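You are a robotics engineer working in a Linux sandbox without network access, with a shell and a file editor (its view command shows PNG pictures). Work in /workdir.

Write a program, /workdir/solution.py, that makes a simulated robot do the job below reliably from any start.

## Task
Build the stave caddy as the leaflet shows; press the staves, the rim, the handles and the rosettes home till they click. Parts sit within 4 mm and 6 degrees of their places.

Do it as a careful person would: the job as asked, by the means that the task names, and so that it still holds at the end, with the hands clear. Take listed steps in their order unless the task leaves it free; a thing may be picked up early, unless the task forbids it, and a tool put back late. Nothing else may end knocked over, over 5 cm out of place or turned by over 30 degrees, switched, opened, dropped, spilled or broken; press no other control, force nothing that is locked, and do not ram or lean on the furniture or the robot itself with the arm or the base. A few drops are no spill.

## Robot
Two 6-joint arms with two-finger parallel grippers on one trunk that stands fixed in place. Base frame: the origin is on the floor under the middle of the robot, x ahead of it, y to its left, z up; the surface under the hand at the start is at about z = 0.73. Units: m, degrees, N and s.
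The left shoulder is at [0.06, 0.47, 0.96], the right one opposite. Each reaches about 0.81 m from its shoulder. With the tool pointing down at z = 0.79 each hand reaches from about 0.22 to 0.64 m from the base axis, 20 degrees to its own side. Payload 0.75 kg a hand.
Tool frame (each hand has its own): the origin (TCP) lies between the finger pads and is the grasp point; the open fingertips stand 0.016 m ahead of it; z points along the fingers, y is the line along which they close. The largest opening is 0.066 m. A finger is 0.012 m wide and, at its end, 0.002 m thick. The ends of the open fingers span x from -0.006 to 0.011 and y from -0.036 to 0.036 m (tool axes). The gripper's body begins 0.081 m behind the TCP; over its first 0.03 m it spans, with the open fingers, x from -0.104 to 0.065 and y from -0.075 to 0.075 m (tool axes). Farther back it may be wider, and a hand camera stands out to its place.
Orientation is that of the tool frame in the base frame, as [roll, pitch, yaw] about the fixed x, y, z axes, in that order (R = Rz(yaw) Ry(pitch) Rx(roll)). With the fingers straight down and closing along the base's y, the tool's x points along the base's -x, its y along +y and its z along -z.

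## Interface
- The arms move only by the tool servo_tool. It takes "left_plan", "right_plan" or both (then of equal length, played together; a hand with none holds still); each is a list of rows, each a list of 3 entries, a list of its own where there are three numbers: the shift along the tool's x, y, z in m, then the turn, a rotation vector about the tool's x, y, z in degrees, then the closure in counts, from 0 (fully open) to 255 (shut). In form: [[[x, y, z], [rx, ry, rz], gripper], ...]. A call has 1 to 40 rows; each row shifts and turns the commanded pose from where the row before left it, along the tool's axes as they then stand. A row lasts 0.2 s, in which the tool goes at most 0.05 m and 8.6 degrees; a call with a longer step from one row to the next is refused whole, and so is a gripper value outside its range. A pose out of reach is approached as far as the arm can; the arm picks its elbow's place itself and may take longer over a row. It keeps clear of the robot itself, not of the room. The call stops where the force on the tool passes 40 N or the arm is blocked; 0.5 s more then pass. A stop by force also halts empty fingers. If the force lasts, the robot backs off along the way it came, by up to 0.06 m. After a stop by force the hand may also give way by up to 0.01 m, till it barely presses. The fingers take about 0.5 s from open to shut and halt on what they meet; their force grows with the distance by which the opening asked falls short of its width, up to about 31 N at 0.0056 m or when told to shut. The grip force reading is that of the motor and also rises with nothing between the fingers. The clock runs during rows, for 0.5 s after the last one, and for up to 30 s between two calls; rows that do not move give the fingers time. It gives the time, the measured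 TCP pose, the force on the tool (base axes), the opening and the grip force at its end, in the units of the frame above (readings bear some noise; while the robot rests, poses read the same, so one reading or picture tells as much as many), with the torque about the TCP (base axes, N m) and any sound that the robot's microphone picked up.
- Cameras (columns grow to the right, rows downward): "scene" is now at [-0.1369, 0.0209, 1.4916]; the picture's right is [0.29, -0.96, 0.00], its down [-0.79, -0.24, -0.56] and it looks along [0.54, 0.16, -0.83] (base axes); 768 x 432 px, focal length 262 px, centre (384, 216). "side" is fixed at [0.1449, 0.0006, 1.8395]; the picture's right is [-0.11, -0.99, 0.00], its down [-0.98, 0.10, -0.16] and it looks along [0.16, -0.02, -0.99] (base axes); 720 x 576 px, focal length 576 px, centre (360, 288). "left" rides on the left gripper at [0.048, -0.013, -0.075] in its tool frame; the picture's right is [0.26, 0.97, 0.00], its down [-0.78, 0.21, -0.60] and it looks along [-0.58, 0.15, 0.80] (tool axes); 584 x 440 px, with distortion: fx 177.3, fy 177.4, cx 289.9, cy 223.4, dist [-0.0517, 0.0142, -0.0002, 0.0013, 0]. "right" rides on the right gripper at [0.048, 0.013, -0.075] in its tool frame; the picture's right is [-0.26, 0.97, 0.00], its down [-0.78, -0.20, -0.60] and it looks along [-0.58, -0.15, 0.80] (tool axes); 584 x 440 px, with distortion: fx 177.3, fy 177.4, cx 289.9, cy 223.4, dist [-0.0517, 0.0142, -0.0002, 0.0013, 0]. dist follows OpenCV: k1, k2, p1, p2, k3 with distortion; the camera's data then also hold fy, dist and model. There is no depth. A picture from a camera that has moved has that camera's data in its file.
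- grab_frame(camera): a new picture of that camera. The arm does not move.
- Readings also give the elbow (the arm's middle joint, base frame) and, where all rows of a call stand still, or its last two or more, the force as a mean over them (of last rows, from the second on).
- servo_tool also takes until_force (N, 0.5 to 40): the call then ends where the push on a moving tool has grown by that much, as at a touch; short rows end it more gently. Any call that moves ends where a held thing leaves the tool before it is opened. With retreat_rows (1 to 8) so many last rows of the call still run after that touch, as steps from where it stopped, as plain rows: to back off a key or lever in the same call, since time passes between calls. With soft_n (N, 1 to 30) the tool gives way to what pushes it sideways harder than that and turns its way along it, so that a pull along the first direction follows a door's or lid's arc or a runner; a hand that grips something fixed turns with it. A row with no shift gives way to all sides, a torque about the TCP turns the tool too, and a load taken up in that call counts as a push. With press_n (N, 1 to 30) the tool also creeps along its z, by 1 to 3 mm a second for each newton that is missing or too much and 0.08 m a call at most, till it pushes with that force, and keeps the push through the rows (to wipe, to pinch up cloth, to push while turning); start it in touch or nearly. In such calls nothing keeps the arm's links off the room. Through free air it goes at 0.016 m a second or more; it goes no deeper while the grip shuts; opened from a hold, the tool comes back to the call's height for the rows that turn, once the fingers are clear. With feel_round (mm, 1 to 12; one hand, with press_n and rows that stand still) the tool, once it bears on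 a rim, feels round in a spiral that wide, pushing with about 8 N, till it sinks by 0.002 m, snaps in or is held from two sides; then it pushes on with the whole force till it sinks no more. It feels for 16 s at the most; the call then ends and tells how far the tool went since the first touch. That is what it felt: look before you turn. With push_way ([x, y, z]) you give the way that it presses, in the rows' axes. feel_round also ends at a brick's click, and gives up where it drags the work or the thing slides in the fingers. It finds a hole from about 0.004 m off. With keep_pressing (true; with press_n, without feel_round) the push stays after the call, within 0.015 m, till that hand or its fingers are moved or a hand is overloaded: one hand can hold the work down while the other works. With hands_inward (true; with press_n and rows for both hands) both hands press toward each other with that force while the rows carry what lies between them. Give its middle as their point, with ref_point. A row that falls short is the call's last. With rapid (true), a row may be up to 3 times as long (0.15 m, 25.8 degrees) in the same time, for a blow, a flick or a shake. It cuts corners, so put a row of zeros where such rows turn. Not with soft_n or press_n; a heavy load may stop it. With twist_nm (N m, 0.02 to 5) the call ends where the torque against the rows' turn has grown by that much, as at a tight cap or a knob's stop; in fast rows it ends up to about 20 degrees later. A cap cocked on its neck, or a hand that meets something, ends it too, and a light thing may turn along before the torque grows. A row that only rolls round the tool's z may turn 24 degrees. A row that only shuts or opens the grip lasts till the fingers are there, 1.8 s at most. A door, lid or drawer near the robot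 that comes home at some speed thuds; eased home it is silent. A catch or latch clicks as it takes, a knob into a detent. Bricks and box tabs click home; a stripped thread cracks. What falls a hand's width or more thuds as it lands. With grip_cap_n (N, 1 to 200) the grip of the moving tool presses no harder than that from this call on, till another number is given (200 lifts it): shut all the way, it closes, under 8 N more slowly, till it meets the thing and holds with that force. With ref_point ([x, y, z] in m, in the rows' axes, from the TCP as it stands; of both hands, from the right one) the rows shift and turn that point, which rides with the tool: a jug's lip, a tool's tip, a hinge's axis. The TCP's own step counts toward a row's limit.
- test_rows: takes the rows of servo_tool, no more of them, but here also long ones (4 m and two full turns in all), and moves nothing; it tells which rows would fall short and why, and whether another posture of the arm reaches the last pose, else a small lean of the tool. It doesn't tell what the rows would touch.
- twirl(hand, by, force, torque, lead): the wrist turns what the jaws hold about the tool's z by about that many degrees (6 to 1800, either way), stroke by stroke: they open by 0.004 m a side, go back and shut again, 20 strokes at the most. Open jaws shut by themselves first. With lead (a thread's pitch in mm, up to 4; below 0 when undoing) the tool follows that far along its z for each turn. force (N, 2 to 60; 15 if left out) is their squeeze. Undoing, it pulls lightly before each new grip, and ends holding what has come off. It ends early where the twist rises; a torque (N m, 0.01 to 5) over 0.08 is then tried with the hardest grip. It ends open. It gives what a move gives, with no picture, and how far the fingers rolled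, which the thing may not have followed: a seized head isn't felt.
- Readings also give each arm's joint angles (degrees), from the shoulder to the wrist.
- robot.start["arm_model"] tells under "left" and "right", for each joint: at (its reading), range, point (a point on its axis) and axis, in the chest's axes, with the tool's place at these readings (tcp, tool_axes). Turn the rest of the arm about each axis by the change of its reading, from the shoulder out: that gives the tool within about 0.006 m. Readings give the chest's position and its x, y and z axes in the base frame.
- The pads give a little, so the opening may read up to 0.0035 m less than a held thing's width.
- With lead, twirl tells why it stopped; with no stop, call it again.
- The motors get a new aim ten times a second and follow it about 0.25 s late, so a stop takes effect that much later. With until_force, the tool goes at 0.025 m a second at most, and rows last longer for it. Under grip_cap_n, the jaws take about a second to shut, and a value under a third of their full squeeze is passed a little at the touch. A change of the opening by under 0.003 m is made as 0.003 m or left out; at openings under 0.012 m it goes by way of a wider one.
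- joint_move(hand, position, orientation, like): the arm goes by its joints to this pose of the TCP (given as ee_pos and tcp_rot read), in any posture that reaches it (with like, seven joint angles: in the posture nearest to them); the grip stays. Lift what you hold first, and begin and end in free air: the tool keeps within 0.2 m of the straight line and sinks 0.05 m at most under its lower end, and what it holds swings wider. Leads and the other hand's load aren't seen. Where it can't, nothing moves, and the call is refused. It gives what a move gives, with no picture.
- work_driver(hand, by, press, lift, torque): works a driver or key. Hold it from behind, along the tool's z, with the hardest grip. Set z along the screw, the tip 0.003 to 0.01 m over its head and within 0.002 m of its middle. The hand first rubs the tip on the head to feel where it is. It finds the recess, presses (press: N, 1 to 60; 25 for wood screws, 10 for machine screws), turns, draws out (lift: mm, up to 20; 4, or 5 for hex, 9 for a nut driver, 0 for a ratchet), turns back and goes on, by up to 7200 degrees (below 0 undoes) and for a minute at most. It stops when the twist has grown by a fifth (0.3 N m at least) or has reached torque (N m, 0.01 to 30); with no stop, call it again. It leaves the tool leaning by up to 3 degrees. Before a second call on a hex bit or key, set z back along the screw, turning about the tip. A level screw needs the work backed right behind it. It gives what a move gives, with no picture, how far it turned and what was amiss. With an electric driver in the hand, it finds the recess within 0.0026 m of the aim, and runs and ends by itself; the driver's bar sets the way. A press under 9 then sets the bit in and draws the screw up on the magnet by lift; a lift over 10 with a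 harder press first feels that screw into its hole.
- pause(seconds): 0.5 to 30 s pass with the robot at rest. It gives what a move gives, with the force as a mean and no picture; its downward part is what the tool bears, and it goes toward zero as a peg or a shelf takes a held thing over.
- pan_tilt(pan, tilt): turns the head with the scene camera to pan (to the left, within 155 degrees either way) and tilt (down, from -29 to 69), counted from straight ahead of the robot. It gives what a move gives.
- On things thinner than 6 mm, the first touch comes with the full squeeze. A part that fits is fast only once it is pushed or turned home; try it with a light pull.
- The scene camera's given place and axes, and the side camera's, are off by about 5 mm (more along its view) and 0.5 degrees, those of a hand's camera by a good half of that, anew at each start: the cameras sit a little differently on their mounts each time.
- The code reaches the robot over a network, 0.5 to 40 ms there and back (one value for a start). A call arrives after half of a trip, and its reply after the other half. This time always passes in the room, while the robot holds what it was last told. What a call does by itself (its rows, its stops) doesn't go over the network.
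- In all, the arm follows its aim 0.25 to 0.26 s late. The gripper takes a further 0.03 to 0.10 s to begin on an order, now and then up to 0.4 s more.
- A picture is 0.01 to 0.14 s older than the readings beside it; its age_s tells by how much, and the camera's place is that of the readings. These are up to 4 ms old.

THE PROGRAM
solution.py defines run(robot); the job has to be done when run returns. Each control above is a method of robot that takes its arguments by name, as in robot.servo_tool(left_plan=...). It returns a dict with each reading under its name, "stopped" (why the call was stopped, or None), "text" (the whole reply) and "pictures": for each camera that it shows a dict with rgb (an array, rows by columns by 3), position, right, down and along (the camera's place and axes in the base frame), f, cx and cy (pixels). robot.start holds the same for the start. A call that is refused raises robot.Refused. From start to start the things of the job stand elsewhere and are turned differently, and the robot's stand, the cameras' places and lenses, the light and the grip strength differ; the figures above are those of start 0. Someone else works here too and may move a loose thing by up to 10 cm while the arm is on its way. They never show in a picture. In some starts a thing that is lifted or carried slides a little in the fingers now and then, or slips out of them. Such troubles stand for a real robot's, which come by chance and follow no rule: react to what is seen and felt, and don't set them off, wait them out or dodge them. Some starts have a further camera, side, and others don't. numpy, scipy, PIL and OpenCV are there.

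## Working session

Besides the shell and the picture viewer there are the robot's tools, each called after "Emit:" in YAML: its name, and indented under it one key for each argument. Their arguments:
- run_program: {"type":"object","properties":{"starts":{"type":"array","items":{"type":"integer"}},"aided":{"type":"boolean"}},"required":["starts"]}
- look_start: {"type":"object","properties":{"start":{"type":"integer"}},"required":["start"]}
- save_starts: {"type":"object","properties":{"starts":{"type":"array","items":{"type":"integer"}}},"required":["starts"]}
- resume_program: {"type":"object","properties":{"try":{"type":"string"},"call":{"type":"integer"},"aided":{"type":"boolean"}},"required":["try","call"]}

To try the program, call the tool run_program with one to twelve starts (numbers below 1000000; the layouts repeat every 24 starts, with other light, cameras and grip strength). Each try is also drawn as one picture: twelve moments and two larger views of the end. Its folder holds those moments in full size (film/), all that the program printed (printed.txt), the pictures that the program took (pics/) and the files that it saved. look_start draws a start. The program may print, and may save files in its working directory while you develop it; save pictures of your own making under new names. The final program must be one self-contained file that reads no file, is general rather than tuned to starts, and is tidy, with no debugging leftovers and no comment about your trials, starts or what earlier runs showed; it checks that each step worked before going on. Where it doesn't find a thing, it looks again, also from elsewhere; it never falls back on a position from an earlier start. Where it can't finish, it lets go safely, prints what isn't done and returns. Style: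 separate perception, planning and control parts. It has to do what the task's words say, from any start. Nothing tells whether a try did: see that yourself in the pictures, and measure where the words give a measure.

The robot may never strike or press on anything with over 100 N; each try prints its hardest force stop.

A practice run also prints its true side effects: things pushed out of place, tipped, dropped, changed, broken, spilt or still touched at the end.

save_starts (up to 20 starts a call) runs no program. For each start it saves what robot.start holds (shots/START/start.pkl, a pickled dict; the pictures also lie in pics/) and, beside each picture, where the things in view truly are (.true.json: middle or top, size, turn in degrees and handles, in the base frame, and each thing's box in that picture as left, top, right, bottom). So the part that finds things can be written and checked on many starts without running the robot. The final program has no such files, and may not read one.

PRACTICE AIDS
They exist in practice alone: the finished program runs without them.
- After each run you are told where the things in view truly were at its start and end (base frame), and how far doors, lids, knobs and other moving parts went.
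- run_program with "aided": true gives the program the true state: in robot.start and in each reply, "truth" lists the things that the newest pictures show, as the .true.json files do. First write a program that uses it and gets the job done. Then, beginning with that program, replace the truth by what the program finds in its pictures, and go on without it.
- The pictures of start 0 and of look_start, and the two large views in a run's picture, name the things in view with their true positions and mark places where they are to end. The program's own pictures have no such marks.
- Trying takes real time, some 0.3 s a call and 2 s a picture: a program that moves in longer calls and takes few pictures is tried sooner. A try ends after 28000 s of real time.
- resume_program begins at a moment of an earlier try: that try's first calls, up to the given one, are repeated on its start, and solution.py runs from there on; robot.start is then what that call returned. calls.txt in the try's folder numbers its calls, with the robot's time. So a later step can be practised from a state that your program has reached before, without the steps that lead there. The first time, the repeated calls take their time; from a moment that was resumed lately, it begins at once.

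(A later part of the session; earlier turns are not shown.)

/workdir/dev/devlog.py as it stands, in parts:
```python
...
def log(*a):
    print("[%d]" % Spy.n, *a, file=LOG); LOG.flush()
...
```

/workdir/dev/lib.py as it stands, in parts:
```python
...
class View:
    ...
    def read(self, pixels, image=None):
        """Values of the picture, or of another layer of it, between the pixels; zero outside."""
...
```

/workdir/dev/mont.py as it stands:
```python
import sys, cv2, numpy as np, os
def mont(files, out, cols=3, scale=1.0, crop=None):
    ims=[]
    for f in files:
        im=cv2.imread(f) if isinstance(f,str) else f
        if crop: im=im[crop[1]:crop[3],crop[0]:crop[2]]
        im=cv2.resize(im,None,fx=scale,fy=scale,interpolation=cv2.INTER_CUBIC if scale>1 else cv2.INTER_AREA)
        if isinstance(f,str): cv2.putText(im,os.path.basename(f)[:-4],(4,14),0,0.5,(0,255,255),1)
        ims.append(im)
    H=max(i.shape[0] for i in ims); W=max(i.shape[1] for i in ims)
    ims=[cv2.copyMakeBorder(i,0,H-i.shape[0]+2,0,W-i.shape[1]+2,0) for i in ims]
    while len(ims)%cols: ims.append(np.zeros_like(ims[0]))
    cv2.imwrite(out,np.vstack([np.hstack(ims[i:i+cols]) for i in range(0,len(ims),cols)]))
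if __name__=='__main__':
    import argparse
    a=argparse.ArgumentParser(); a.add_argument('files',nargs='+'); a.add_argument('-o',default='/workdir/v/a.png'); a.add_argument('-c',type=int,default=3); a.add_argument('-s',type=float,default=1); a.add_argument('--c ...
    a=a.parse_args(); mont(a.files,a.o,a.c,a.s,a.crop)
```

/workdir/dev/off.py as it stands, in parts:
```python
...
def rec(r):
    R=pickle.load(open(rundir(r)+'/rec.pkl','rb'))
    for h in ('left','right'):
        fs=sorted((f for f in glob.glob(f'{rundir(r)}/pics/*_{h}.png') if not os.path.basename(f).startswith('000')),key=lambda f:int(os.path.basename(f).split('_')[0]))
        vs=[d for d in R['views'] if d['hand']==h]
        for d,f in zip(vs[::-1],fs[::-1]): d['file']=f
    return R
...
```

View /workdir/v/a.png

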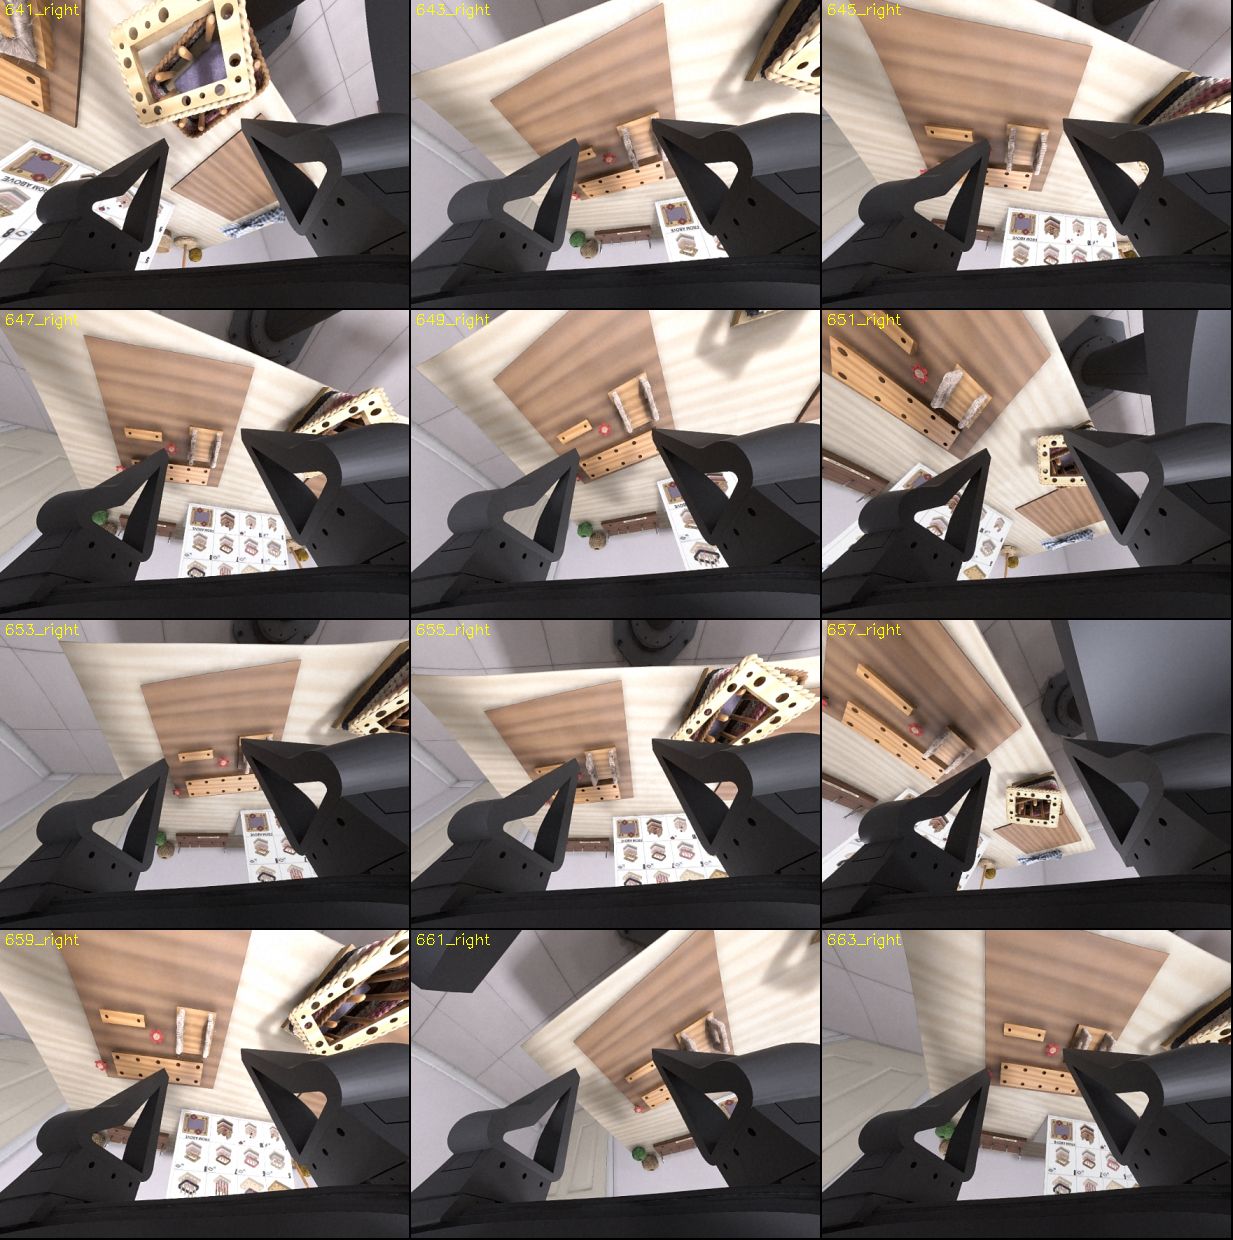

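```bash
cd /workdir/runs; python - <<'E'
import glob,re,collections
C=collections.Counter(); n=0; seen=set()
for f in sorted(glob.glob('*/log.txt')):
    L=open(f).read().split('\n')
    if any('INJECT' in l for l in L) or not any('fingers [' in l for l in L[:8]): continue
    part='none'; ev=[]
    for l in L:
        for k in ('pad grip','] stave ','band grip','rim grip','handle grip','rosette grip'):
            if k in l: part=k.strip('] ').split()[0]
        if 'TROUBLE' in l and 'left the tool' in l: ev.append(part); C[part]+=1
    if part=='rosette': n+=1
    if ev: print(f[:-8],part,ev)
print(C,n)
E
sed -n '/checkpoint handle/,$p' 087_start5002/log.txt | grep -v "caddy\|checkpoint tr" | tail -n +14 | cut -c1-170 | head -60
```

```text
075_start105 stave ['stave']
075_start107 rosette ['band']
075_start97 rosette ['band', 'band', 'band']
079_start121 rosette ['stave']
079_start124 rosette ['band', 'band']
079_start130 rosette ['rosette']
079_start131 rosette ['band']
087_start145 rosette ['band', 'band']
087_start207 stave ['stave', 'stave', 'stave']
087_start263 rim ['rim']
087_start299 rosette ['band']
Counter({'band': 10, 'stave': 5, 'rosette': 1, 'rim': 1}) 31
[771] press 3 [ 6.  -0.6  0.3 -9.5  7.8] [ 13.   -0.5   0.6 -10.9  14.3] 1
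[772] try -0.4 0 [-0.   -0.75  4.44] [-0.47  0.03 -3.72] [ -0.66   0.33 -10.61] [ 0.3 -0.4 -1.1]
[774] checkpoint handle
[778] rosette [ 397.41 -338.6   738.09] 0.0 0.0 0.772
[778] rosette grip 0.96 0.0 0.0
[780] rosette again [ 0.26 -0.12  0.03] 0.0 0.758
[782] reached [-0.02  0.64  0.57]
[783] closed 0.024
[788] held rosette [ 0.54 -0.15 -1.63 -2.26 -2.38  9.16 -0.08] 0.895 0.03
[793] sounded [-0.23 -0.69  0.96] [-1.5 -4.5  6.9] [ 0.64 -0.   -1.08]
[795] held rosette [-0.06  0.02 -1.11 -0.09  0.32  0.01 -0.08] 0.808 0.03
[795] again [ 0.39  0.16 -0.67]
[798] land [-0.17 -0.06  4.18] [-0.16  1.62 -0.73]
[801]    >> heard: snap
[801] press 3 [ 6.  -0.9  0.4 -5.6  7.2] [ 13.   -0.7   0.4 -10.5  10.7] 1
[802] try -0.4 0 [-0.17 -0.06  4.18] [-0.16  1.62 -0.73] [-0.55 -0.97 -8.67] [ 0.5 -0.7 -2.1]
[804] checkpoint rosette
[808] rosette [ 567.29 -362.83  737.95] 0.0 0.0 0.779
[808] rosette grip 0.984 0.0 0.0
[810] rosette again [  3.5  -12.5   -6.92] 52.0 -0.36
[810] TROUBLE the rosette is no longer where it was
[899] TROUBLE no rosette is to be seen
[942] rosette [ 464.96 -372.39  738.01] 52.0 48.0 0.35
[980] TROUBLE no rosette is to be seen
[987] rosette [ 476.84 -358.5   728.24] 0.0 0.0 0.357
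[995] rosette [ 476.87 -357.91  726.56] 0.0 0.0 0.355
[1025] rosette [ 477.71 -358.77  724.95] 0.0 0.0 0.351
[1033] rosette [ 463.34 -369.97  738.  ] 52.0 39.0 0.349
[1073] TROUBLE no rosette is to be seen
[1152] TROUBLE no rosette is to be seen
[1163] rosette [ 465.43 -368.94  730.01] 52.0 39.0 0.317
[1171] rosette [ 463.06 -350.8   730.01] 52.0 -24.0 0.252
[1191] rosette [ 476.68 -359.6   735.5 ] 0.0 0.0 0.408
[1191] rosette grip 0.984 0.0 0.0
[1193] rosette again [-0.39  1.27  0.02] 0.0 0.339
[1197] reached [ 0.54 -0.51  0.74]
[1198] closed 0.011
[1199] TROUBLE the rosette has tipped in the fingers
[1210] rosette [ 475.63 -359.22  738.2 ] 0.0 0.0 0.429
[1210] rosette grip 0.984 0.0 0.0
[1212] rosette again [-1.26  0.68  0.03] 0.0 0.364
[1214] reached [-0.13  0.3   0.47]
[1215] closed 0.003
[1216] TROUBLE the rosette has tipped in the fingers
[1231] rosette [ 475.32 -358.46  737.41] 0.0 0.0 0.458
[1231] rosette grip 0.984 0.0 0.0
[1233] rosette again [-1.05  0.13  0.03] 0.0 0.373
[1238] reached [ 2.31 -0.25  1.52]
[1239] closed 0.01
[1240] TROUBLE the rosette has tipped in the fingers
[1279] rosette [ 474.54 -358.57  732.54] 0.0 0.0 0.382
[1279] rosette grip 0.984 0.0 0.0
[1281] rosette again [ 0.94 -0.18  0.01] 0.0 0.34
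[1286] reached [ 0.7  -0.28  0.89]
[1287] closed 0.011
[1288] TROUBLE the rosette has tipped in the fingers
[1303] rosette [ 475.42 -358.93  737.56] 0.0 0.0 0.45
[1303] rosette grip 0.984 0.0 0.0
[1305] rosette again [-0.39  0.83  0.02] 0.0 0.359
[1307] reached [0.25 0.24 0.93]
```

```bash
cd /workdir/dev; cat > mv.py <<'E'
from off import *
import sys
r=sys.argv[1]; ns=eval(sys.argv[2]); s=sys.argv[3] if len(sys.argv)>3 else '0.7'
V=[d for d in rec(r)['views'] if d['n'] in ns]
print([d['n'] for d in V])
os.system('python mont.py '+' '.join(d['file'] for d in V)+' -s '+s)
E
./py mv.py 087_start5002 "[806,808,810,815,817,1191,1193,1210,1212]" 0.75; cat src/47_handle.py
```

```text
[806, 808, 810, 815, 817, 1191, 1193, 1210, 1212]


def handle_outline(place, eye):
    """Points and tangents of a handle's outer outline, as seen from the eye."""
    corners = apply(place, HANDLE_CORNERS)
    bars = np.roll(corners, -1, 0) - corners
    rays = unit(corners - eye)
    facing = np.sign((eye - place[:3, 3]) @ place[:3, 1])
    sides = facing * unit(np.cross(bars, rays))
    straight = (corners + HANDLE_RADIUS * sides)[:, None] + np.linspace(0.05, 0.95, 12)[:, None] * bars[:, None]
    before = np.roll(sides, 1, 0)
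    onward = facing * np.cross(rays, before)
    bends = np.arccos(np.clip((before * sides).sum(1), -1, 1))[:, None, None] * np.linspace(0.2, 0.8, 4)[:, None]
    outward = np.cos(bends) * before[:, None] + np.sin(bends) * onward[:, None]
    points = np.concatenate([straight, corners[:, None] + HANDLE_RADIUS * outward], 1)
    tangents = np.concatenate([np.broadcast_to(unit(bars)[:, None], straight.shape), np.cross(rays[:, None], outward)], 1)
    return points.reshape(-1, 3), tangents.reshape(-1, 3)


def sight_held_handle(views, tool, load):
    """The pose in the tool frame of the handle in the fingers; the last view was taken at this tool pose."""
    views = [view.riding_with(views[-1]) for view in views]
    change, _ = fit_outline(views, lambda c, eye: handle_outline(tool @ nudged(load, c), eye), (3, 0.5, 1.5, 0.5, 0.7, 0.5),
                            reaches=(5, 3, 2, 1.5))
    note("held handle", change, support(_))
    # Its near corners are rounder than the model's, which makes it seem a little farther away.
    return nudged(load, change * [1, 0, 1, 0, 1, 0] - [0.9, 0, 0, 0, 0, 0])


def sight_handle_rack(view, rack):
    """How far the handles' rack is from where the stave rack's pose puts it, and the fit's support."""
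    top = shifted(rack @ HANDLE_RACK, HANDLE_SLOTS[0][2, 3] * UP)
    sides, normals = box_sides(*HANDLE_RACK_HALF, 2 * MM, 24)
    view = view.behind([apply(rack @ slot, bar) for slot in HANDLE_SLOTS for bar in HANDLE_BARS])

    def outline(change, eye):
        place = moved(top, change)
        return apply(place, sides), np.cross(UP, normals) @ place[:3, :3].T

    change, marks = fit_outline([view], outline, (3, 3, 0.3), reaches=(8, 5, 3, 1.5))
    return change * [MM, MM, 0], support(marks, 0.15)


def handle_shows(view, place):
    """The share of a handle's top that the view shows grey and wrapped."""
    top = apply(place, np.linspace(*HANDLE_CORNERS[1:3], 24))
    pixels = view.project(top[view.shows(top)])
    if len(pixels) < 8:
        return 0.0
    red, _, blue = view.read(pixels).T
    return np.mean((view.read(pixels, roughness(view)) > 0.4) & (blue > 0.68 * red))


def redness(view):
    if "red" not in view.cache:
        view.cache["red"] = np.log(view.rgb + 10) @ np.float32([100, -170, 70])
    return view.cache["red"]


def yarn_colours(view):
    return np.log(view.rgb + 10) @ np.float32([[150, 0], [-200, 60], [50, 0]])


def heart_outline(place):
    points, tangents = circles(HEART_TOP * UP, HEART_RADIUS, 24)
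    return apply(place, points), tangents @ place[:3, :3].T


def rosette_likeness(view, middle, places):
    """How well rosettes at these poses explain the red and the cream about a point (1 at best)."""
    points = Chart(middle, 0.03, middle[2], 1.25 * MM).points
    points = points[view.shows(points)]
    if not len(points):
        return np.zeros(len(places))
    pixels = view.project(points)
    red, blue = view.read(pixels, redness(view)), view.read(pixels)[:, 2] + 10
    plain, full = np.percentile(red, (40, 97))
    red = np.clip(2 * (red - plain) / max(full - plain, 30) - 0.4, 0, 1)
    cream = np.clip(2 * blue / np.average(blue, weights=red + 1e-3) - 2.4, 0, 1) * (1 - red)
    eyes, rays = (view.eye - places[:, None, :3, 3]) @ places[:, :3, :3], (points - view.eye) @ places[:, :3, :3]
    depths = []
    for height, radius, half in ROSETTE_BALLS:
        eye, ray = (eyes - height * UP) / (radius, radius, half), rays / (radius, radius, half)
        nearest = -(eye * ray).sum(-1) / (ray * ray).sum(-1)
        inside = (1 - ((eye + nearest[..., None] * ray) ** 2).sum(-1)) / (ray * ray).sum(-1)
        depths.append(np.where(inside > 0, nearest - np.sqrt(np.abs(inside)), np.inf))
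    petals, heart, _ = (depths == np.min(depths, 0)) & np.isfinite(depths)
    return (petals @ (2 * red - 1) + heart @ (2 * cream - 1)) / (red.sum() + heart.sum(1) + 30)


def fit_rosette(views, place, rise=0.1):
    """The pose of a rosette that stands or has tipped over, from a guess, and its likeness.

    rise is how far (mm) it may be from the guessed height.
    """
    middle = apply(place, ROSETTE_FACE * UP)

    def likeness(places):
        return np.mean([rosette_likeness(view, middle, np.array(places)) for view in views], 0)

    def lying(x, y, way, tilt=ROSETTE_TIPPED):
        turn = spin(2, way) @ spin(1, tilt)
        return pose((*middle[:2] + np.array([x, y]) * MM - ROSETTE_FACE * turn[:2, 2], place[2, 3]), turn)

    shift, marks = fit_outline(views, lambda shift, eye: heart_outline(shifted(lying(0, 0, 0, 0), shift * MM)), (3, 3, rise),
                               layer=redness, reaches=(4, 3, 2))
    standing = shifted(lying(0, 0, 0, 0), shift * MM)
    trials = list(itertools.product(range(-8, 9, 4), range(-8, 9, 4), range(0, 360, 45)))
    start = trials[likeness([lying(*trial) for trial in trials]).argmax()]
    best, score = climb(lambda trials: likeness([lying(*trial) for trial in trials]), start, (1.5, 1.5, 12), 3)
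    return max((standing, (likeness([standing])[0] + support(marks)) / 2), (lying(*best), score), key=lambda fit: fit[1])


def find_rosettes(view, middle, half, z):
    """Poses at which the view seems to show rosettes whose pins end at height z."""
    chart = Chart(middle, half, z + ROSETTE_FACE, 1.5 * MM)
    layer = view.shows(chart.points) * np.clip(chart.of(view, redness(view)), 0, 70)

    def paint(x, y):
        r = np.hypot(x, y) / ROSETTE_RADIUS
        petals, around = (r > 0.3) & (r < 0.9), (r > 1.2) & (r < 1.6)
        return petals / petals.sum() - around / around.sum()

    guesses = [pose((x, y, z)) for x, y, _, score in chart.matches(layer, paint, 0.025, [0], 4, 0.025) if score > 14]
    fits = [fit_rosette([view], guess) for guess in guesses]
    return [place for place, likeness in fits if likeness > 0.36]


PETAL_MIDDLES = np.array([spin(2, turn) @ PETAL_MIDDLE for turn in range(0, 360, 60) for _ in range(9)])
PETAL_NORMALS = np.array([heading(turn + along) for turn in range(0, 360, 60) for along in range(-80, 81, 20)])


def rosette_outline(place, swell):
    """Points and tangents of a rosette's petals and heart; blur makes the red seem to swell."""
    heart, around = circles(HEART_TOP * UP, HEART_RADIUS - swell, 24)
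    points = np.vstack([PETAL_MIDDLES + (PETAL_RADIUS + swell) * PETAL_NORMALS, heart])
    return apply(place, points), np.vstack([np.cross(UP, PETAL_NORMALS), around]) @ place[:3, :3].T


def sight_held_rosette(view, tool, load):
    """The pose in the tool frame of a rosette that may have slid or tipped in the fingers, and the fit's support.

    Its distance and its tilt show less clearly than its slide, and count less.
    """
    view, middle = view.riding_with(view), apply(load, ROSETTE_FACE * UP)
    sight = unit(middle - apply(inverse(tool), view.eye))
    squashed = tool @ np.diag([1, min(view.width / 0.029, 1), 1, 1])

    def slid(change):
        shift = (np.array([change[0], change[1], 0]) + change[2] * sight) * MM
        return pose(middle + shift, from_rotvec([change[3], change[4], 0])) @ pose(-middle) @ load @ flat_pose(0, 0, 0, change[5])

    def outline(change, eye):
        return rosette_outline(squashed @ slid(change), change[6] * MM)

    trials = np.array([(x, 0, 0, 0, pitch, turn, 0) for x in range(-8, 9, 2) for pitch in (-10, 0, 10) for turn in range(-30, 30, 6)])
    scores = [edge_strength(view, *outline(trial, view.eye))[0].mean() for trial in trials]
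    fits = [fit_outline([view], outline, (4, 0.5, 1.5, 5, 8, 100, 0.3), start, yarn_colours) for start in trials[np.argsort(scores)[-3:]]]
    change, marks = max(fits, key=lambda fit: support(fit[1]))
    note("held rosette", change, support(marks), view.width)
    return slid(change * [1, 1, 0.7, 0.7, 0.7, 1, 1]), support(marks)
```

View /workdir/v/a.png

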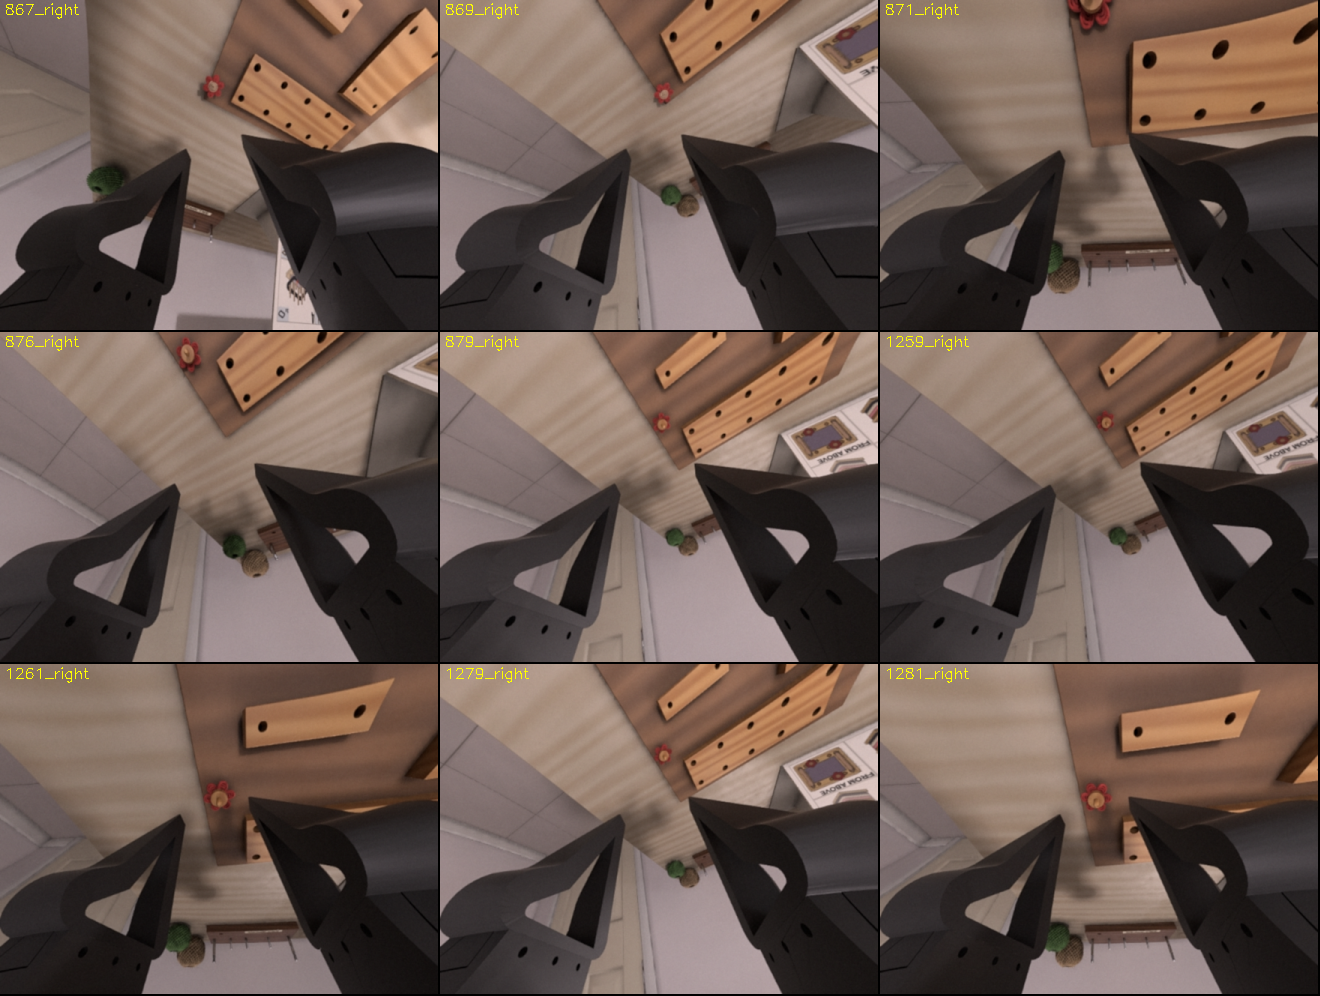

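```bash
cd /workdir/runs; for r in 087_start207 081_start148 081_start152 081_start155; do echo == $r; grep "INJECT\|DROPPING\|TROUBLE\|TRUTH lying\|lying\|gather\|move stave\|picked\|STAVES" $r/log.txt | cut -c1-150 | awk '{k=$0; sub(/^\[[0-9]+\]/,"",k); if(!(k in s)){s[k]=1; print}}' | tail -n 24; done
```

```text
== 087_start207
[218] TRUTH lying [([0.387, -0.346, 0.743], 46.0, 90)] offset [ 0.01 -0.  ]
[220] gather False 0.9 39.0 2
[222] lying again [-1.75  0.96  0.23] 1.646 0.396
[226] picked 0.007 [ 0.16  0.53 -6.65] [-2.4 -0.4  1.2]
[243] TROUBLE the right arm was stopped: stopped in row 4 (right hand): the held thing left the tool; the commanded pose is now the measured one
[298] TROUBLE the right arm was stopped: stopped in row 7 (right hand): the held thing left the tool; the commanded pose is now the measured one
[322] lying? [ 502.72 -398.3   747.6 ] 0.224 [ 504.25 -398.51  748.94] 93.576 6.596 0.15 4
[330] lying? [ 497.43 -384.6   755.29] 0.184 [ 497.35 -391.71  754.47] 86.969 0.738 0.145 4
[338] lying? [ 477.9  -394.48  761.83] 0.175 [ 480.22 -395.88  762.84] 99.796 19.129 0.08 4
[402] TROUBLE the stave that has left the rack is not to be seen
[402] TRUTH lying [([0.308, -0.046, 0.784], 128.0, 180)] offset [ 0.01 -0.  ]
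[423] lying? [ 502.32 -398.96  746.19] 0.225 [ 504.11 -397.9   748.51] 93.007 5.308 0.159 4
[510] lying? [ 502.23 -398.11  746.38] 0.233 [ 502.74 -397.89  750.51] 94.813 6.95 0.155 4
[595] lying? [ 499.63 -394.25  750.82] 0.25 [ 499.17 -393.62  749.54] 83.554 7.302 0.165 4
[680] lying? [ 501.78 -398.31  746.88] 0.226 [ 503.26 -398.06  746.35] 91.891 9.228 0.153 4
[744] lying? [ 488.28 -397.22  741.55] 0.175 [ 485.51 -398.51  742.53] 92.842 13.089 0.148 4
[773] lying? [ 483.54 -393.05  754.43] 0.225 [ 482.21 -394.57  760.17] 95.532 13.937 0.12 4
[781] lying? [ 501.81 -398.62  748.34] 0.213 [ 504.81 -397.64  744.61] 91.303 6.944 0.173 4
[866] lying? [ 502.11 -398.45  746.93] 0.22 [ 503.75 -398.08  748.06] 92.443 5.414 0.161 4
[874] lying? [ 486.99 -398.94  747.01] 0.177 [ 485.93 -396.5   739.67] 90.726 8.396 0.134 4
[959] lying? [ 501.52 -398.46  747.59] 0.239 [ 501.52 -398.46  747.59] 92.87 9.012 0.142 4
[1044] lying? [ 502.87 -398.56  745.83] 0.23 [ 503.61 -398.51  748.91] 94.773 7.178 0.15 4
[1108] lying? [ 487.44 -397.14  742.67] 0.193 [ 485.64 -397.93  743.13] 91.991 12.519 0.146 4
[1119] TROUBLE it does not come to sit right
== 081_start148
[500] picked 0.0 [1.56 8.67 2.84] [-2.   1.4 11. ]
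[525] lying? [362.56 -78.63 735.25] 0.287 [362.56 -78.63 735.25] 1.253 1.867 0.292 4
[525] TRUTH lying [([0.321, -0.036, 0.784], -5.0, 180), ([0.364, -0.081, 0.734], 89.0, 90)] offset [-0.  0.]
[527] gather False -0.6 31.0 4
[527] move stave right 0.873 [-1.5   0.   18.09] 15.0 [ 371.96 -326.27  741.7 ] 15.0 0.0
[527] move stave left 0.041 [-42.1   -0.    17.88] 30.0 [496.   -10.28 736.5 ] -105.0 24.0
[529] lying again [ 0.  -1.5  1.5] 3.211 0.405
[536] picked 0.0 [ 2.76  0.95 -8.04] [2.8 2.4 3.9]
[561] lying? [362.81 -56.74 735.52] 0.488 [361.45 -56.18 735.85] -2.948 0.579 0.479 4
[561] TRUTH lying [([0.321, -0.036, 0.784], -5.0, 180), ([0.362, -0.057, 0.735], 87.0, 90)] offset [-0.  0.]
[563] gather False -1.01 35.0 4
[563] move stave right -0.738 [ 0.   0.  17.1] 0.0 [ 371.96 -326.27  741.7 ] 15.0 0.0
[563] move stave left -0.974 [ 0.   0.  17.1] 0.0 [496.   -10.28 736.5 ] -105.0 24.0
[563] TROUBLE the stave lies out of the hands' reach
[614] lying? [ 612.2  -297.6   751.34] 0.181 [ 612.54 -297.05  748.82] 87.641 5.327 0.116 4
[646] lying? [ 478.32 -311.57  745.81] 0.21 [ 478.45 -312.27  747.32] 94.529 7.977 0.149 4
[654] lying? [ 463.2  -310.51  737.72] 0.199 [ 460.64 -311.81  746.46] 93.912 7.238 0.142 4
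[670] lying? [ 611.92 -197.63  755.05] 0.188 [ 612.07 -197.29  752.09] 89.392 3.071 0.063 4
[670] TROUBLE the stave that has left the rack is not to be seen
[691] lying? [361.22 -56.09 735.45] 0.504 [362.08 -56.13 734.71] -2.964 1.728 0.474 4
[693] gather False -1.06 35.0 4
[693] move stave right -0.793 [ 0.   0.  17.1] 0.0 [ 371.1  -323.29  741.7 ] 15.0 0.0
[693] move stave left -1.031 [13.   0.  17.1] 0.0 [496.   -10.28 736.5 ] 75.0 24.0
[696] TROUBLE it does not come to sit right
== 081_start152
[427] TRUTH lying [([0.252, -0.019, 0.752], 67.0, 90)] offset [0.01 0.  ]
[427] gather True -0.75 39.0 3
[427] move stave right -0.32 [-39.    0.   17.1] 0.0 [ 289.   -294.2   742.88] 105.0 0.0
[427] move stave left -0.297 [-39.    0.   17.1] 0.0 [458.    23.51 736.5 ] -105.0 24.0
[429] lying again [ 3.75 -0.   -1.82] 0.994 0.485
[434] TROUBLE the fingers have met something
[452] lying? [262.82 -16.35 755.25] 0.549 [262.8  -16.35 754.74] 156.877 2.028 0.531 3
[452] gather True -0.737 35.0 3
[452] move stave right -0.217 [-39.    0.   17.1] 0.0 [ 289.   -294.2   742.88] 105.0 0.0
[452] move stave left -0.193 [-39.    0.   17.1] 0.0 [458.    23.51 736.5 ] -105.0 24.0
[454] lying again [-1.88  1.5   2.33] 1.188 0.542
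[458] picked 0.0 [ 0.21  0.38 -8.03] [-0.9 -1.2  0.9]
[479] lying? [254.39 -34.74 739.68] 0.467 [254.2  -35.24 739.17] 153.795 4.358 0.481 3
[479] TRUTH lying [([0.244, -0.038, 0.738], 64.0, 94)] offset [0.01 0.  ]
[495] gather False -0.735 39.0 3
[495] move stave right -0.586 [-1.5   0.   18.09] 15.0 [ 289.   -294.2   742.88] 105.0 0.0
[495] move stave left -0.566 [13.   0.  17.1] 0.0 [458.    23.51 736.5 ] -105.0 24.0
[495] TROUBLE the stave lies out of the hands' reach
[530] lying? [256.37 -50.63 773.46] 0.181 [259.47 -46.02 764.67] 163.835 19.716 0.326 3
[530] TRUTH lying [([0.244, -0.038, 0.737], 63.0, 93)] offset [0.01 0.  ]
[532] gather False 0.653 31.0 3
[534] lying again [ 7.27 -3.06 -1.18] 4.578 0.177
[539] picked 0.0 [ 0.28  1.07 -6.99] [-0.6 -3.1  0.4]
[545] TROUBLE it does not come to sit right
== 081_start155
[228] move stave left -0.629 [ 0.   0.  17.1] 0.0 [454.   -19.74 736.5 ] 15.0 24.0
[291] lying? [ 346.25 -362.96  743.28] 0.248 [ 347.93 -362.42  741.62] 93.409 13.4 0.184 4
[299] lying? [ 331.53 -359.11  744.45] 0.229 [ 329.16 -358.42  739.75] 89.682 14.696 0.137 4
[328] lying? [276.02 -74.31 736.02] 0.324 [274.94 -74.05 734.51] 167.135 0.012 0.415 4
[330] gather False -0.628 35.0 2
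[330] move stave right -0.666 [11.5   0.   18.09] 15.0 [ 241.27 -372.96  741.28] -45.0 0.0
[330] move stave left -0.633 [ 0.   0.  17.1] 0.0 [454.   -19.74 736.5 ] 15.0 24.0
[393] lying? [ 331.96 -359.04  743.51] 0.227 [ 329.22 -358.45  747.53] 89.454 6.638 0.167 4
[401] lying? [ 344.08 -364.02  747.78] 0.218 [ 343.33 -363.57  745.68] 87.046 7.593 0.151 4
[430] lying? [277.02 -74.43 735.74] 0.31 [274.54 -73.86 734.32] 165.866 1.225 0.426 4
[432] gather False -0.491 39.0 2
[432] move stave right -0.603 [39.   0.  17.1] 0.0 [ 241.44 -373.04  741.29] -45.0 0.0
[432] move stave left -0.659 [ 0.   0.  17.1] 0.0 [454.   -19.74 736.5 ] 15.0 24.0
[473] lying? [ 423.19 -244.96  747.99] 0.181 [ 423.89 -244.78  749.02] 85.929 1.906 0.164 4
[485] lying? [228.07 199.59 749.35] 0.174 [227.95 197.8  754.64] 104.672 2.047 0.16 3
[509] lying? [ 345.63 -363.01  744.73] 0.228 [ 348.35 -362.56  740.8 ] 92.79 15.681 0.204 4
[517] lying? [ 331.14 -359.28  744.37] 0.224 [ 330.49 -360.1   746.98] 90.176 4.424 0.153 4
[527] gather False 0.089 39.0 2
[527] move stave right -0.121 [37.5   0.   18.09] 15.0 [ 241.44 -373.04  741.29] -45.0 0.0
[527] move stave left -0.686 [39.   0.  17.1] 0.0 [454.   -19.74 736.5 ] 90.0 24.0
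[529] lying again [-0.   -1.18 -1.05] 1.548 0.167
[534] TROUBLE the right arm was stopped: stopped in row 1 (right hand): the force on the tool passed its limit at 51 N (the readings are from after th
[610] lying? [ 346.33 -358.95  747.96] 0.231 [ 345.99 -359.1   746.27] 82.448 7.571 0.154 4
[621] TROUBLE it does not come to sit right
```

```bash
cd /workdir/dev; cat src/46_rim.py src/40_edges.py; cat mres.sh multi.py; grep -n "^def \|^class \|    def " src/00_head.py src/10_robot.py
```

```text
def rim_edges():
    """Points and tangents of the holes and the window in the rim's top face."""
    window, normals = box_sides(*RIM_WINDOW, 3 * MM, 14)
    parts = [circles(STAVE_HOLES, 5.1 * MM, 12), circles(RIM_HOLES[10:], 2.8 * MM, 10), (window, np.cross(UP, normals))]
    return [np.vstack(column) for column in zip(*parts)]


RIM_EDGES = rim_edges()


def rim_outline(place, eye=None):
    return apply(place, RIM_EDGES[0]), RIM_EDGES[1] @ place[:3, :3].T


def rim_contrast(view, places):
    """For each pose and each point of the rim's outline, how much lighter the face is than the opening."""
    if "light" not in view.cache:
        view.cache["light"] = np.log(view.rgb.mean(2) + 25)
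    points, tangents = RIM_EDGES
    sides = points + np.multiply.outer([1.2 * MM, -1.2 * MM], np.cross(tangents, UP))
    pixels = view.project(sides[:, None] @ np.swapaxes(places[:, :3, :3], 1, 2) + places[:, None, :3, 3])
    face, opening = view.read(pixels, view.cache["light"])
    return (face - opening) * (view.read(pixels[0], view.free) > 0.99)


def fit_rim(view, place, spread):
    """The pose of the rim's top face, from a guess, and its support; spread is that of its shifts (mm) and turns."""
    trials = np.array(list(itertools.product(range(-8, 9, 2), range(-8, 9, 2), [0], [0], [0], range(-6, 7, 2))), float)
    scores = np.tanh(4 * rim_contrast(view, np.array([nudged(place, trial) for trial in trials]))).mean(1)
    change, marks = fit_outline([view], lambda c, eye: rim_outline(nudged(place, c)), spread, trials[scores.argmax()])
    place = nudged(place, change)
    return place, support(marks * (rim_contrast(view, place[None]) > 0.06), 0.15)


def rim_guesses(view, middle, half, z):
    """Poses of light frames about a darker window, as large as the rim's."""
    chart = Chart(middle, half, z, 2 * MM)
    shown = view.shows(chart.points)
    if not shown.any():
        return []
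    layer = np.log(chart.of(view)[..., 0] + 25)
    layer = shown * (layer - np.median(layer[shown]))

    def paint(x, y):
        beyond = box_distance(x, y, *RIM_WINDOW)
        bars, window = (beyond > MM) & (beyond < 18 * MM), (beyond < -MM) & (beyond > -14 * MM)
        return bars / bars.sum() - window / window.sum()

    return [flat_pose(x, y, z, yaw) for x, y, yaw, _ in chart.matches(layer, paint, 0.08, np.arange(0, 180, 4), 3, 0.04)]


# ======================================================================================
# Perception: outlines
# ======================================================================================

def edge_strength(view, points, tangents):
    """How clearly an edge runs through each point along its tangent (-1 to 1), and whether it shows."""
    if "edges" not in view.cache:
        fine = cv2.resize(np.log(view.rgb + 25), None, fx=2, fy=2, interpolation=cv2.INTER_CUBIC)
        fine = cv2.GaussianBlur(fine, (0, 0), 0.9)
        gx, gy = cv2.Sobel(fine, cv2.CV_32F, 1, 0) / 4, cv2.Sobel(fine, cv2.CV_32F, 0, 1) / 4
        view.cache["edges"] = np.dstack([(gx * gx).mean(2), (gx * gy).mean(2), (gy * gy).mean(2)])
    pixels = view.project(points)
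    tx, ty = np.moveaxis(unit(view.project(points + tangents * MM) - pixels), -1, 0)
    xx, xy, yy = np.moveaxis(view.read(2 * pixels + 0.5, view.cache["edges"]), -1, 0)
    along = np.sqrt(np.maximum(xx * tx * tx + 2 * xy * tx * ty + yy * ty * ty, 0))
    across = np.sqrt(np.maximum(xx + yy - along * along, 0))
    shown = view.read(pixels, view.free) > 0.99
    return shown * (across - along) / (across + 0.06), shown


def cord_edges(view, centres, tangents, radius, flat=None):
    """Edge strengths on both sides of a round cord, or of one drawn out by the vector flat."""
    side = unit(np.cross(tangents, centres - view.eye))
    offset = radius * side
    if flat is not None:
        offset = offset + np.sign((side * flat).sum(-1, keepdims=True)) * flat
    return edge_strength(view, np.stack([centres + offset, centres - offset]), tangents)


def rod_score(views, feet, tops, count=8):
    """How clearly the views show both sides of staves that run from these feet to these tops."""
    shares = np.linspace(0, 1, count)[:, None]
    centres = feet[..., None, :] + shares * (tops - feet)[..., None, :]
    total, weight = 0.0, 0.0
    for view in views:
        strength, shown = cord_edges(view, centres, unit(tops - feet)[..., None, :], STAVE_RADIUS)
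        sides = strength.sum(-1)
        total = total + 0.5 * sides.mean(0) + 0.5 * sides.min(0)
        weight = weight + shown.sum(-1).mean(0)
    return total / np.maximum(weight, 0.7 * count)


def standing_score(views, places, low, high):
    """rod_score for upright staves, between two heights."""
    flat = np.asarray(places)[..., :3] * [1, 1, 0]
    return rod_score(views, flat + low * UP, flat + high * UP)


def climb(score, start, steps, rounds=5):
    """Searches ever finer grids about the best parameters so far; returns them and their score."""
    best, steps = np.array(start, float), np.array(steps, float)
    reach = range(-2, 3) if len(best) <= 3 else range(-1, 2)
    grid = np.array(list(itertools.product(reach, repeat=len(best))))
    for _ in range(rounds):
        trials = best + grid * steps
        scores = score(trials)
        best, steps = trials[scores.argmax()], steps * (0.5 if len(best) <= 3 else 0.7)
    return best, scores.max()


def laid_out(trials, points, shift=True):
    """A model's points (or, without shift, its directions) for each trial of x, y and yaw."""
    turned = (points[:, 0] + 1j * points[:, 1]) * np.exp(1j * np.radians(trials[:, 2:3]))
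    if shift:
        turned = turned + trials[:, :1] + 1j * trials[:, 1:2]
    return np.stack([turned.real, turned.imag, np.broadcast_to(points[:, 2], turned.shape)], -1)


class Chart:
    """A grid on a level plane, for looking at the table from straight above."""

    def __init__(self, middle, half, z, cell):
        self.cell = cell
        steps = np.arange(-round(half / cell), round(half / cell) + 1) * cell
        self.points = np.stack(np.broadcast_arrays(middle[0] + steps[None, :], middle[1] + steps[:, None], z), -1)

    def of(self, view, layer=None):
        return view.read(view.project(self.points), layer)

    def stencil(self, paint, half, yaw):
        """A small chart of a model, turned by yaw; paint gives its value at a model's x and y."""
        steps = np.arange(-round(half / self.cell), round(half / self.cell) + 1) * self.cell
        local = (steps[None, :] + 1j * steps[:, None]) * np.exp(-1j * np.radians(yaw))
        return paint(local.real, local.imag).astype(np.float32)

    def matches(self, layer, paint, half, yaws, count, apart):
        """The best places (x, y, yaw, score) of a stencil on a layer, no two closer than apart."""
        layer = layer.astype(np.float32)
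        maps = np.array([cv2.filter2D(layer, -1, self.stencil(paint, half, yaw), borderType=cv2.BORDER_CONSTANT)
                         for yaw in yaws])
        best, which, found = maps.max(0), maps.argmax(0), []
        for _ in range(count):
            cell = np.unravel_index(best.argmax(), best.shape)
            found.append((*self.points[cell][:2], yaws[which[cell]], best[cell]))
            best[np.linalg.norm(self.points - self.points[cell], axis=2) < apart] = -np.inf
        return found


def box_distance(x, y, half_x, half_y, radius=0.0):
    """Distance beyond the outline of a rectangle with rounded corners; negative inside."""
    dx, dy = np.abs(x) - half_x + radius, np.abs(y) - half_y + radius
    return np.hypot(np.maximum(dx, 0), np.maximum(dy, 0)) + np.minimum(np.maximum(dx, dy), 0) - radius


def trace(view, points, tangents, image, reach):
    """The edges next to an outline: their pixels, normals and weights; NaN weighs what is hidden."""
    pixels = view.project(points)
    normals = unit(view.project(points + tangents * MM) - pixels)[:, ::-1] * [1, -1]
    steps = np.arange(-reach - 1.25, reach + 1.26, 0.25)
    profiles = view.read(pixels[:, None] + normals[:, None] * steps[:, None], image).reshape(len(points), len(steps), -1)
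    slopes, steps = np.sqrt(np.mean((profiles[:, 8:] - profiles[:, :-8]) ** 2, axis=2)), steps[4:-4]
    peaks = (slopes[:, 1:-1] >= slopes[:, :-2]) & (slopes[:, 1:-1] >= slopes[:, 2:])
    ranks = peaks * slopes[:, 1:-1] * np.exp(-(steps[1:-1] / reach) ** 2)
    best, rows = ranks.argmax(1) + 1, np.arange(len(points))
    before, top, after = (slopes[rows, best + k] for k in (-1, 0, 1))
    offsets = steps[best] + 0.125 * np.clip((after - before) / np.maximum(2 * top - before - after, 1e-6), -1, 1)
    weights = (ranks.max(1) > 0) * np.clip((top - 5) / 15, 0, 1)
    shown = view.read(pixels, view.free) > 0.99
    return pixels + normals * offsets[:, None], normals, np.where(shown, weights, np.nan)


def fit_outline(views, outline, spread, start=None, layer=None, reaches=(3.0, 2.0, 1.5)):
    """Fits a model to the edges in some views.

    outline(parameters, eye) gives the model's points and tangents; each parameter is expected
    within its spread of zero. Returns the parameters, and for each view and point how well an
    edge bears it out (0 to 1; NaN where it is hidden).
    """
    spread = np.array(spread, float)
    x = np.zeros(len(spread)) if start is None else start / spread
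    images = [view.rgb if layer is None else layer(view) for view in views]

    def misses(x):
        return np.array([((view.project(outline(x * spread, view.eye)[0]) - edge) * normal).sum(1)
                         for view, (edge, normal, _) in zip(views, traces)])

    for reach in reaches:
        traces = [trace(view, *outline(x * spread, view.eye), image, reach) for view, image in zip(views, images)]
        weights = np.array([t[2] for t in traces])
        x = gauss_newton(lambda x: np.r_[(soften(misses(x), 0.15 * reach) * np.nan_to_num(weights)).ravel(),
                                         soften(x, 1.0)], x, 3)
    return x * spread, weights * (np.abs(misses(x)) < 0.8)


def support(marks, least=0.3):
    """The share of an outline's visible points that edges bear out; less if too few are visible."""
    return np.nansum(marks) / max(np.isfinite(marks).sum(), least * np.size(marks))


def circles(centres, radius, count=10):
    """Points and tangents of level circles."""
    angles = 2 * np.pi * np.arange(count) / count
    out = np.column_stack([np.cos(angles), np.sin(angles), np.zeros(count)])
    points = np.reshape(centres, (-1, 1, 3)) + radius * out
    return points.reshape(-1, 3), np.tile(np.cross(UP, out), (len(points), 1))


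def box_sides(half_x, half_y, inset, count):
    """Points along a rectangle's four sides, short of its corners, and their outward normals."""
    points, normals = [], []
    for angle, (out, along) in zip((0, 90, 180, 270), itertools.cycle([(half_x, half_y), (half_y, half_x)])):
        points += [out * heading(angle) + s * heading(angle + 90) for s in np.linspace(inset - along, along - inset, count)]
        normals += [heading(angle)] * count
    return np.array(points), np.array(normals)


ANY_LEVEL = (10, 10, 10, 10)


def moved(place, change):
    """A level pose shifted along the base's x and y (mm), turned and, with a fourth number, raised."""
    shift = np.array([change[0], change[1], sum(change[3:])]) * MM
    return flat_pose(*place[:3, 3] + shift, yaw_of(place) + change[2])


def fit_load(view, tool, load, outline, reaches=(3, 2, 1.5)):
    """The pose in the tool frame of a part that may have slid or swung in the fingers, and its support.

    outline(pose, eye) gives the part's points and tangents.
    """
    def moved_outline(change, eye):
        return outline(nudged(tool, change) @ load, eye)

    trials = np.array([(x, 0, z, 0, swing, 0) for x in range(-8, 9, 2) for z in range(-4, 11, 2) for swing in range(-16, 17, 2)])
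    points, tangents = np.swapaxes([moved_outline(trial, view.eye) for trial in trials], 0, 1)
    starts = [np.zeros(6), trials[edge_strength(view, points, tangents)[0].mean(1).argmax()]]
    fits = [fit_outline([view], moved_outline, (3, 1, 3, 3, 5, 2), start, reaches=reaches) for start in starts]
    change, marks = max(fits, key=lambda fit: support(fit[1]))
    note("load", change, [support(f[1]) for f in fits])
    return nudged(np.eye(4), change) @ load, support(marks)
#!/bin/bash
# usage: mres.sh "CASES list" [extra scripts]
cd /workdir/dev; echo "CASES = $1" > ckname.py; shift; ./build.sh devlog.py ckname.py "$@" multi.py && python -c "import lib"

def pick_case(robot):
    best = None
    for run_, n, what in CASES:
        path = '/workdir/runs/%s/ck_%d.pkl' % (run_, n)
        job = restore(robot, path)
        r = max((job.left.reply, job.right.reply), key=lambda r: r["time_s"])
        d = sum(np.linalg.norm(np.subtract(r[k], robot.start[k])) for k in ("left_ee_pos", "right_ee_pos")) * 1000 + abs(r["time_s"] - robot.start["time_s"]) / 20
        if best is None or d < best[0]: best = (d, path, what)
    log("case", *best)
    return restore(robot, best[1]), best[2]
@guarded
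def run(robot):
    job, what = pick_case(robot)
    exec(what, globals(), dict(job=job, robot=robot))
src/00_head.py:20:def note(*words):
src/00_head.py:24:class Trouble(Exception):
src/00_head.py:32:def spin(axis, angle):
src/00_head.py:41:def from_rotvec(vector):
src/00_head.py:45:def to_rotvec(matrix):
src/00_head.py:49:def turn_onto(a, b):
src/00_head.py:55:def pose(position=(0, 0, 0), rotation=np.eye(3)):
src/00_head.py:61:def flat_pose(x, y, z, yaw):
src/00_head.py:65:def inverse(m):
src/00_head.py:69:def apply(m, points):
src/00_head.py:73:def shifted(m, shift):
src/00_head.py:77:def nudged(m, change):
src/00_head.py:82:def blend(a, b, share):
src/00_head.py:87:def gap(a, b):
src/00_head.py:92:def unit(v):
src/00_head.py:97:def bearing(v):
src/00_head.py:101:def heading(angle):
src/00_head.py:105:def yaw_of(m):
src/00_head.py:109:def tilt_of(m):
src/00_head.py:113:def wrap(angle, period=360.0):
src/00_head.py:117:def hand_down(yaw, lean=0.0, lean_to=None):
src/10_robot.py:12:class Chain:
src/10_robot.py:15:    def __init__(self, name):
src/10_robot.py:25:    def mount(self, error=None):
src/10_robot.py:31:    def links(self, q):
src/10_robot.py:44:    def forward(self, q):
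src/10_robot.py:47:    def levers(self, q, point):
src/10_robot.py:52:    def solve(self, tool):
src/10_robot.py:68:    def true_pose(self, q):
src/10_robot.py:72:    def joints_for(self, tool):
src/10_robot.py:76:    def margin(self, tool):
```

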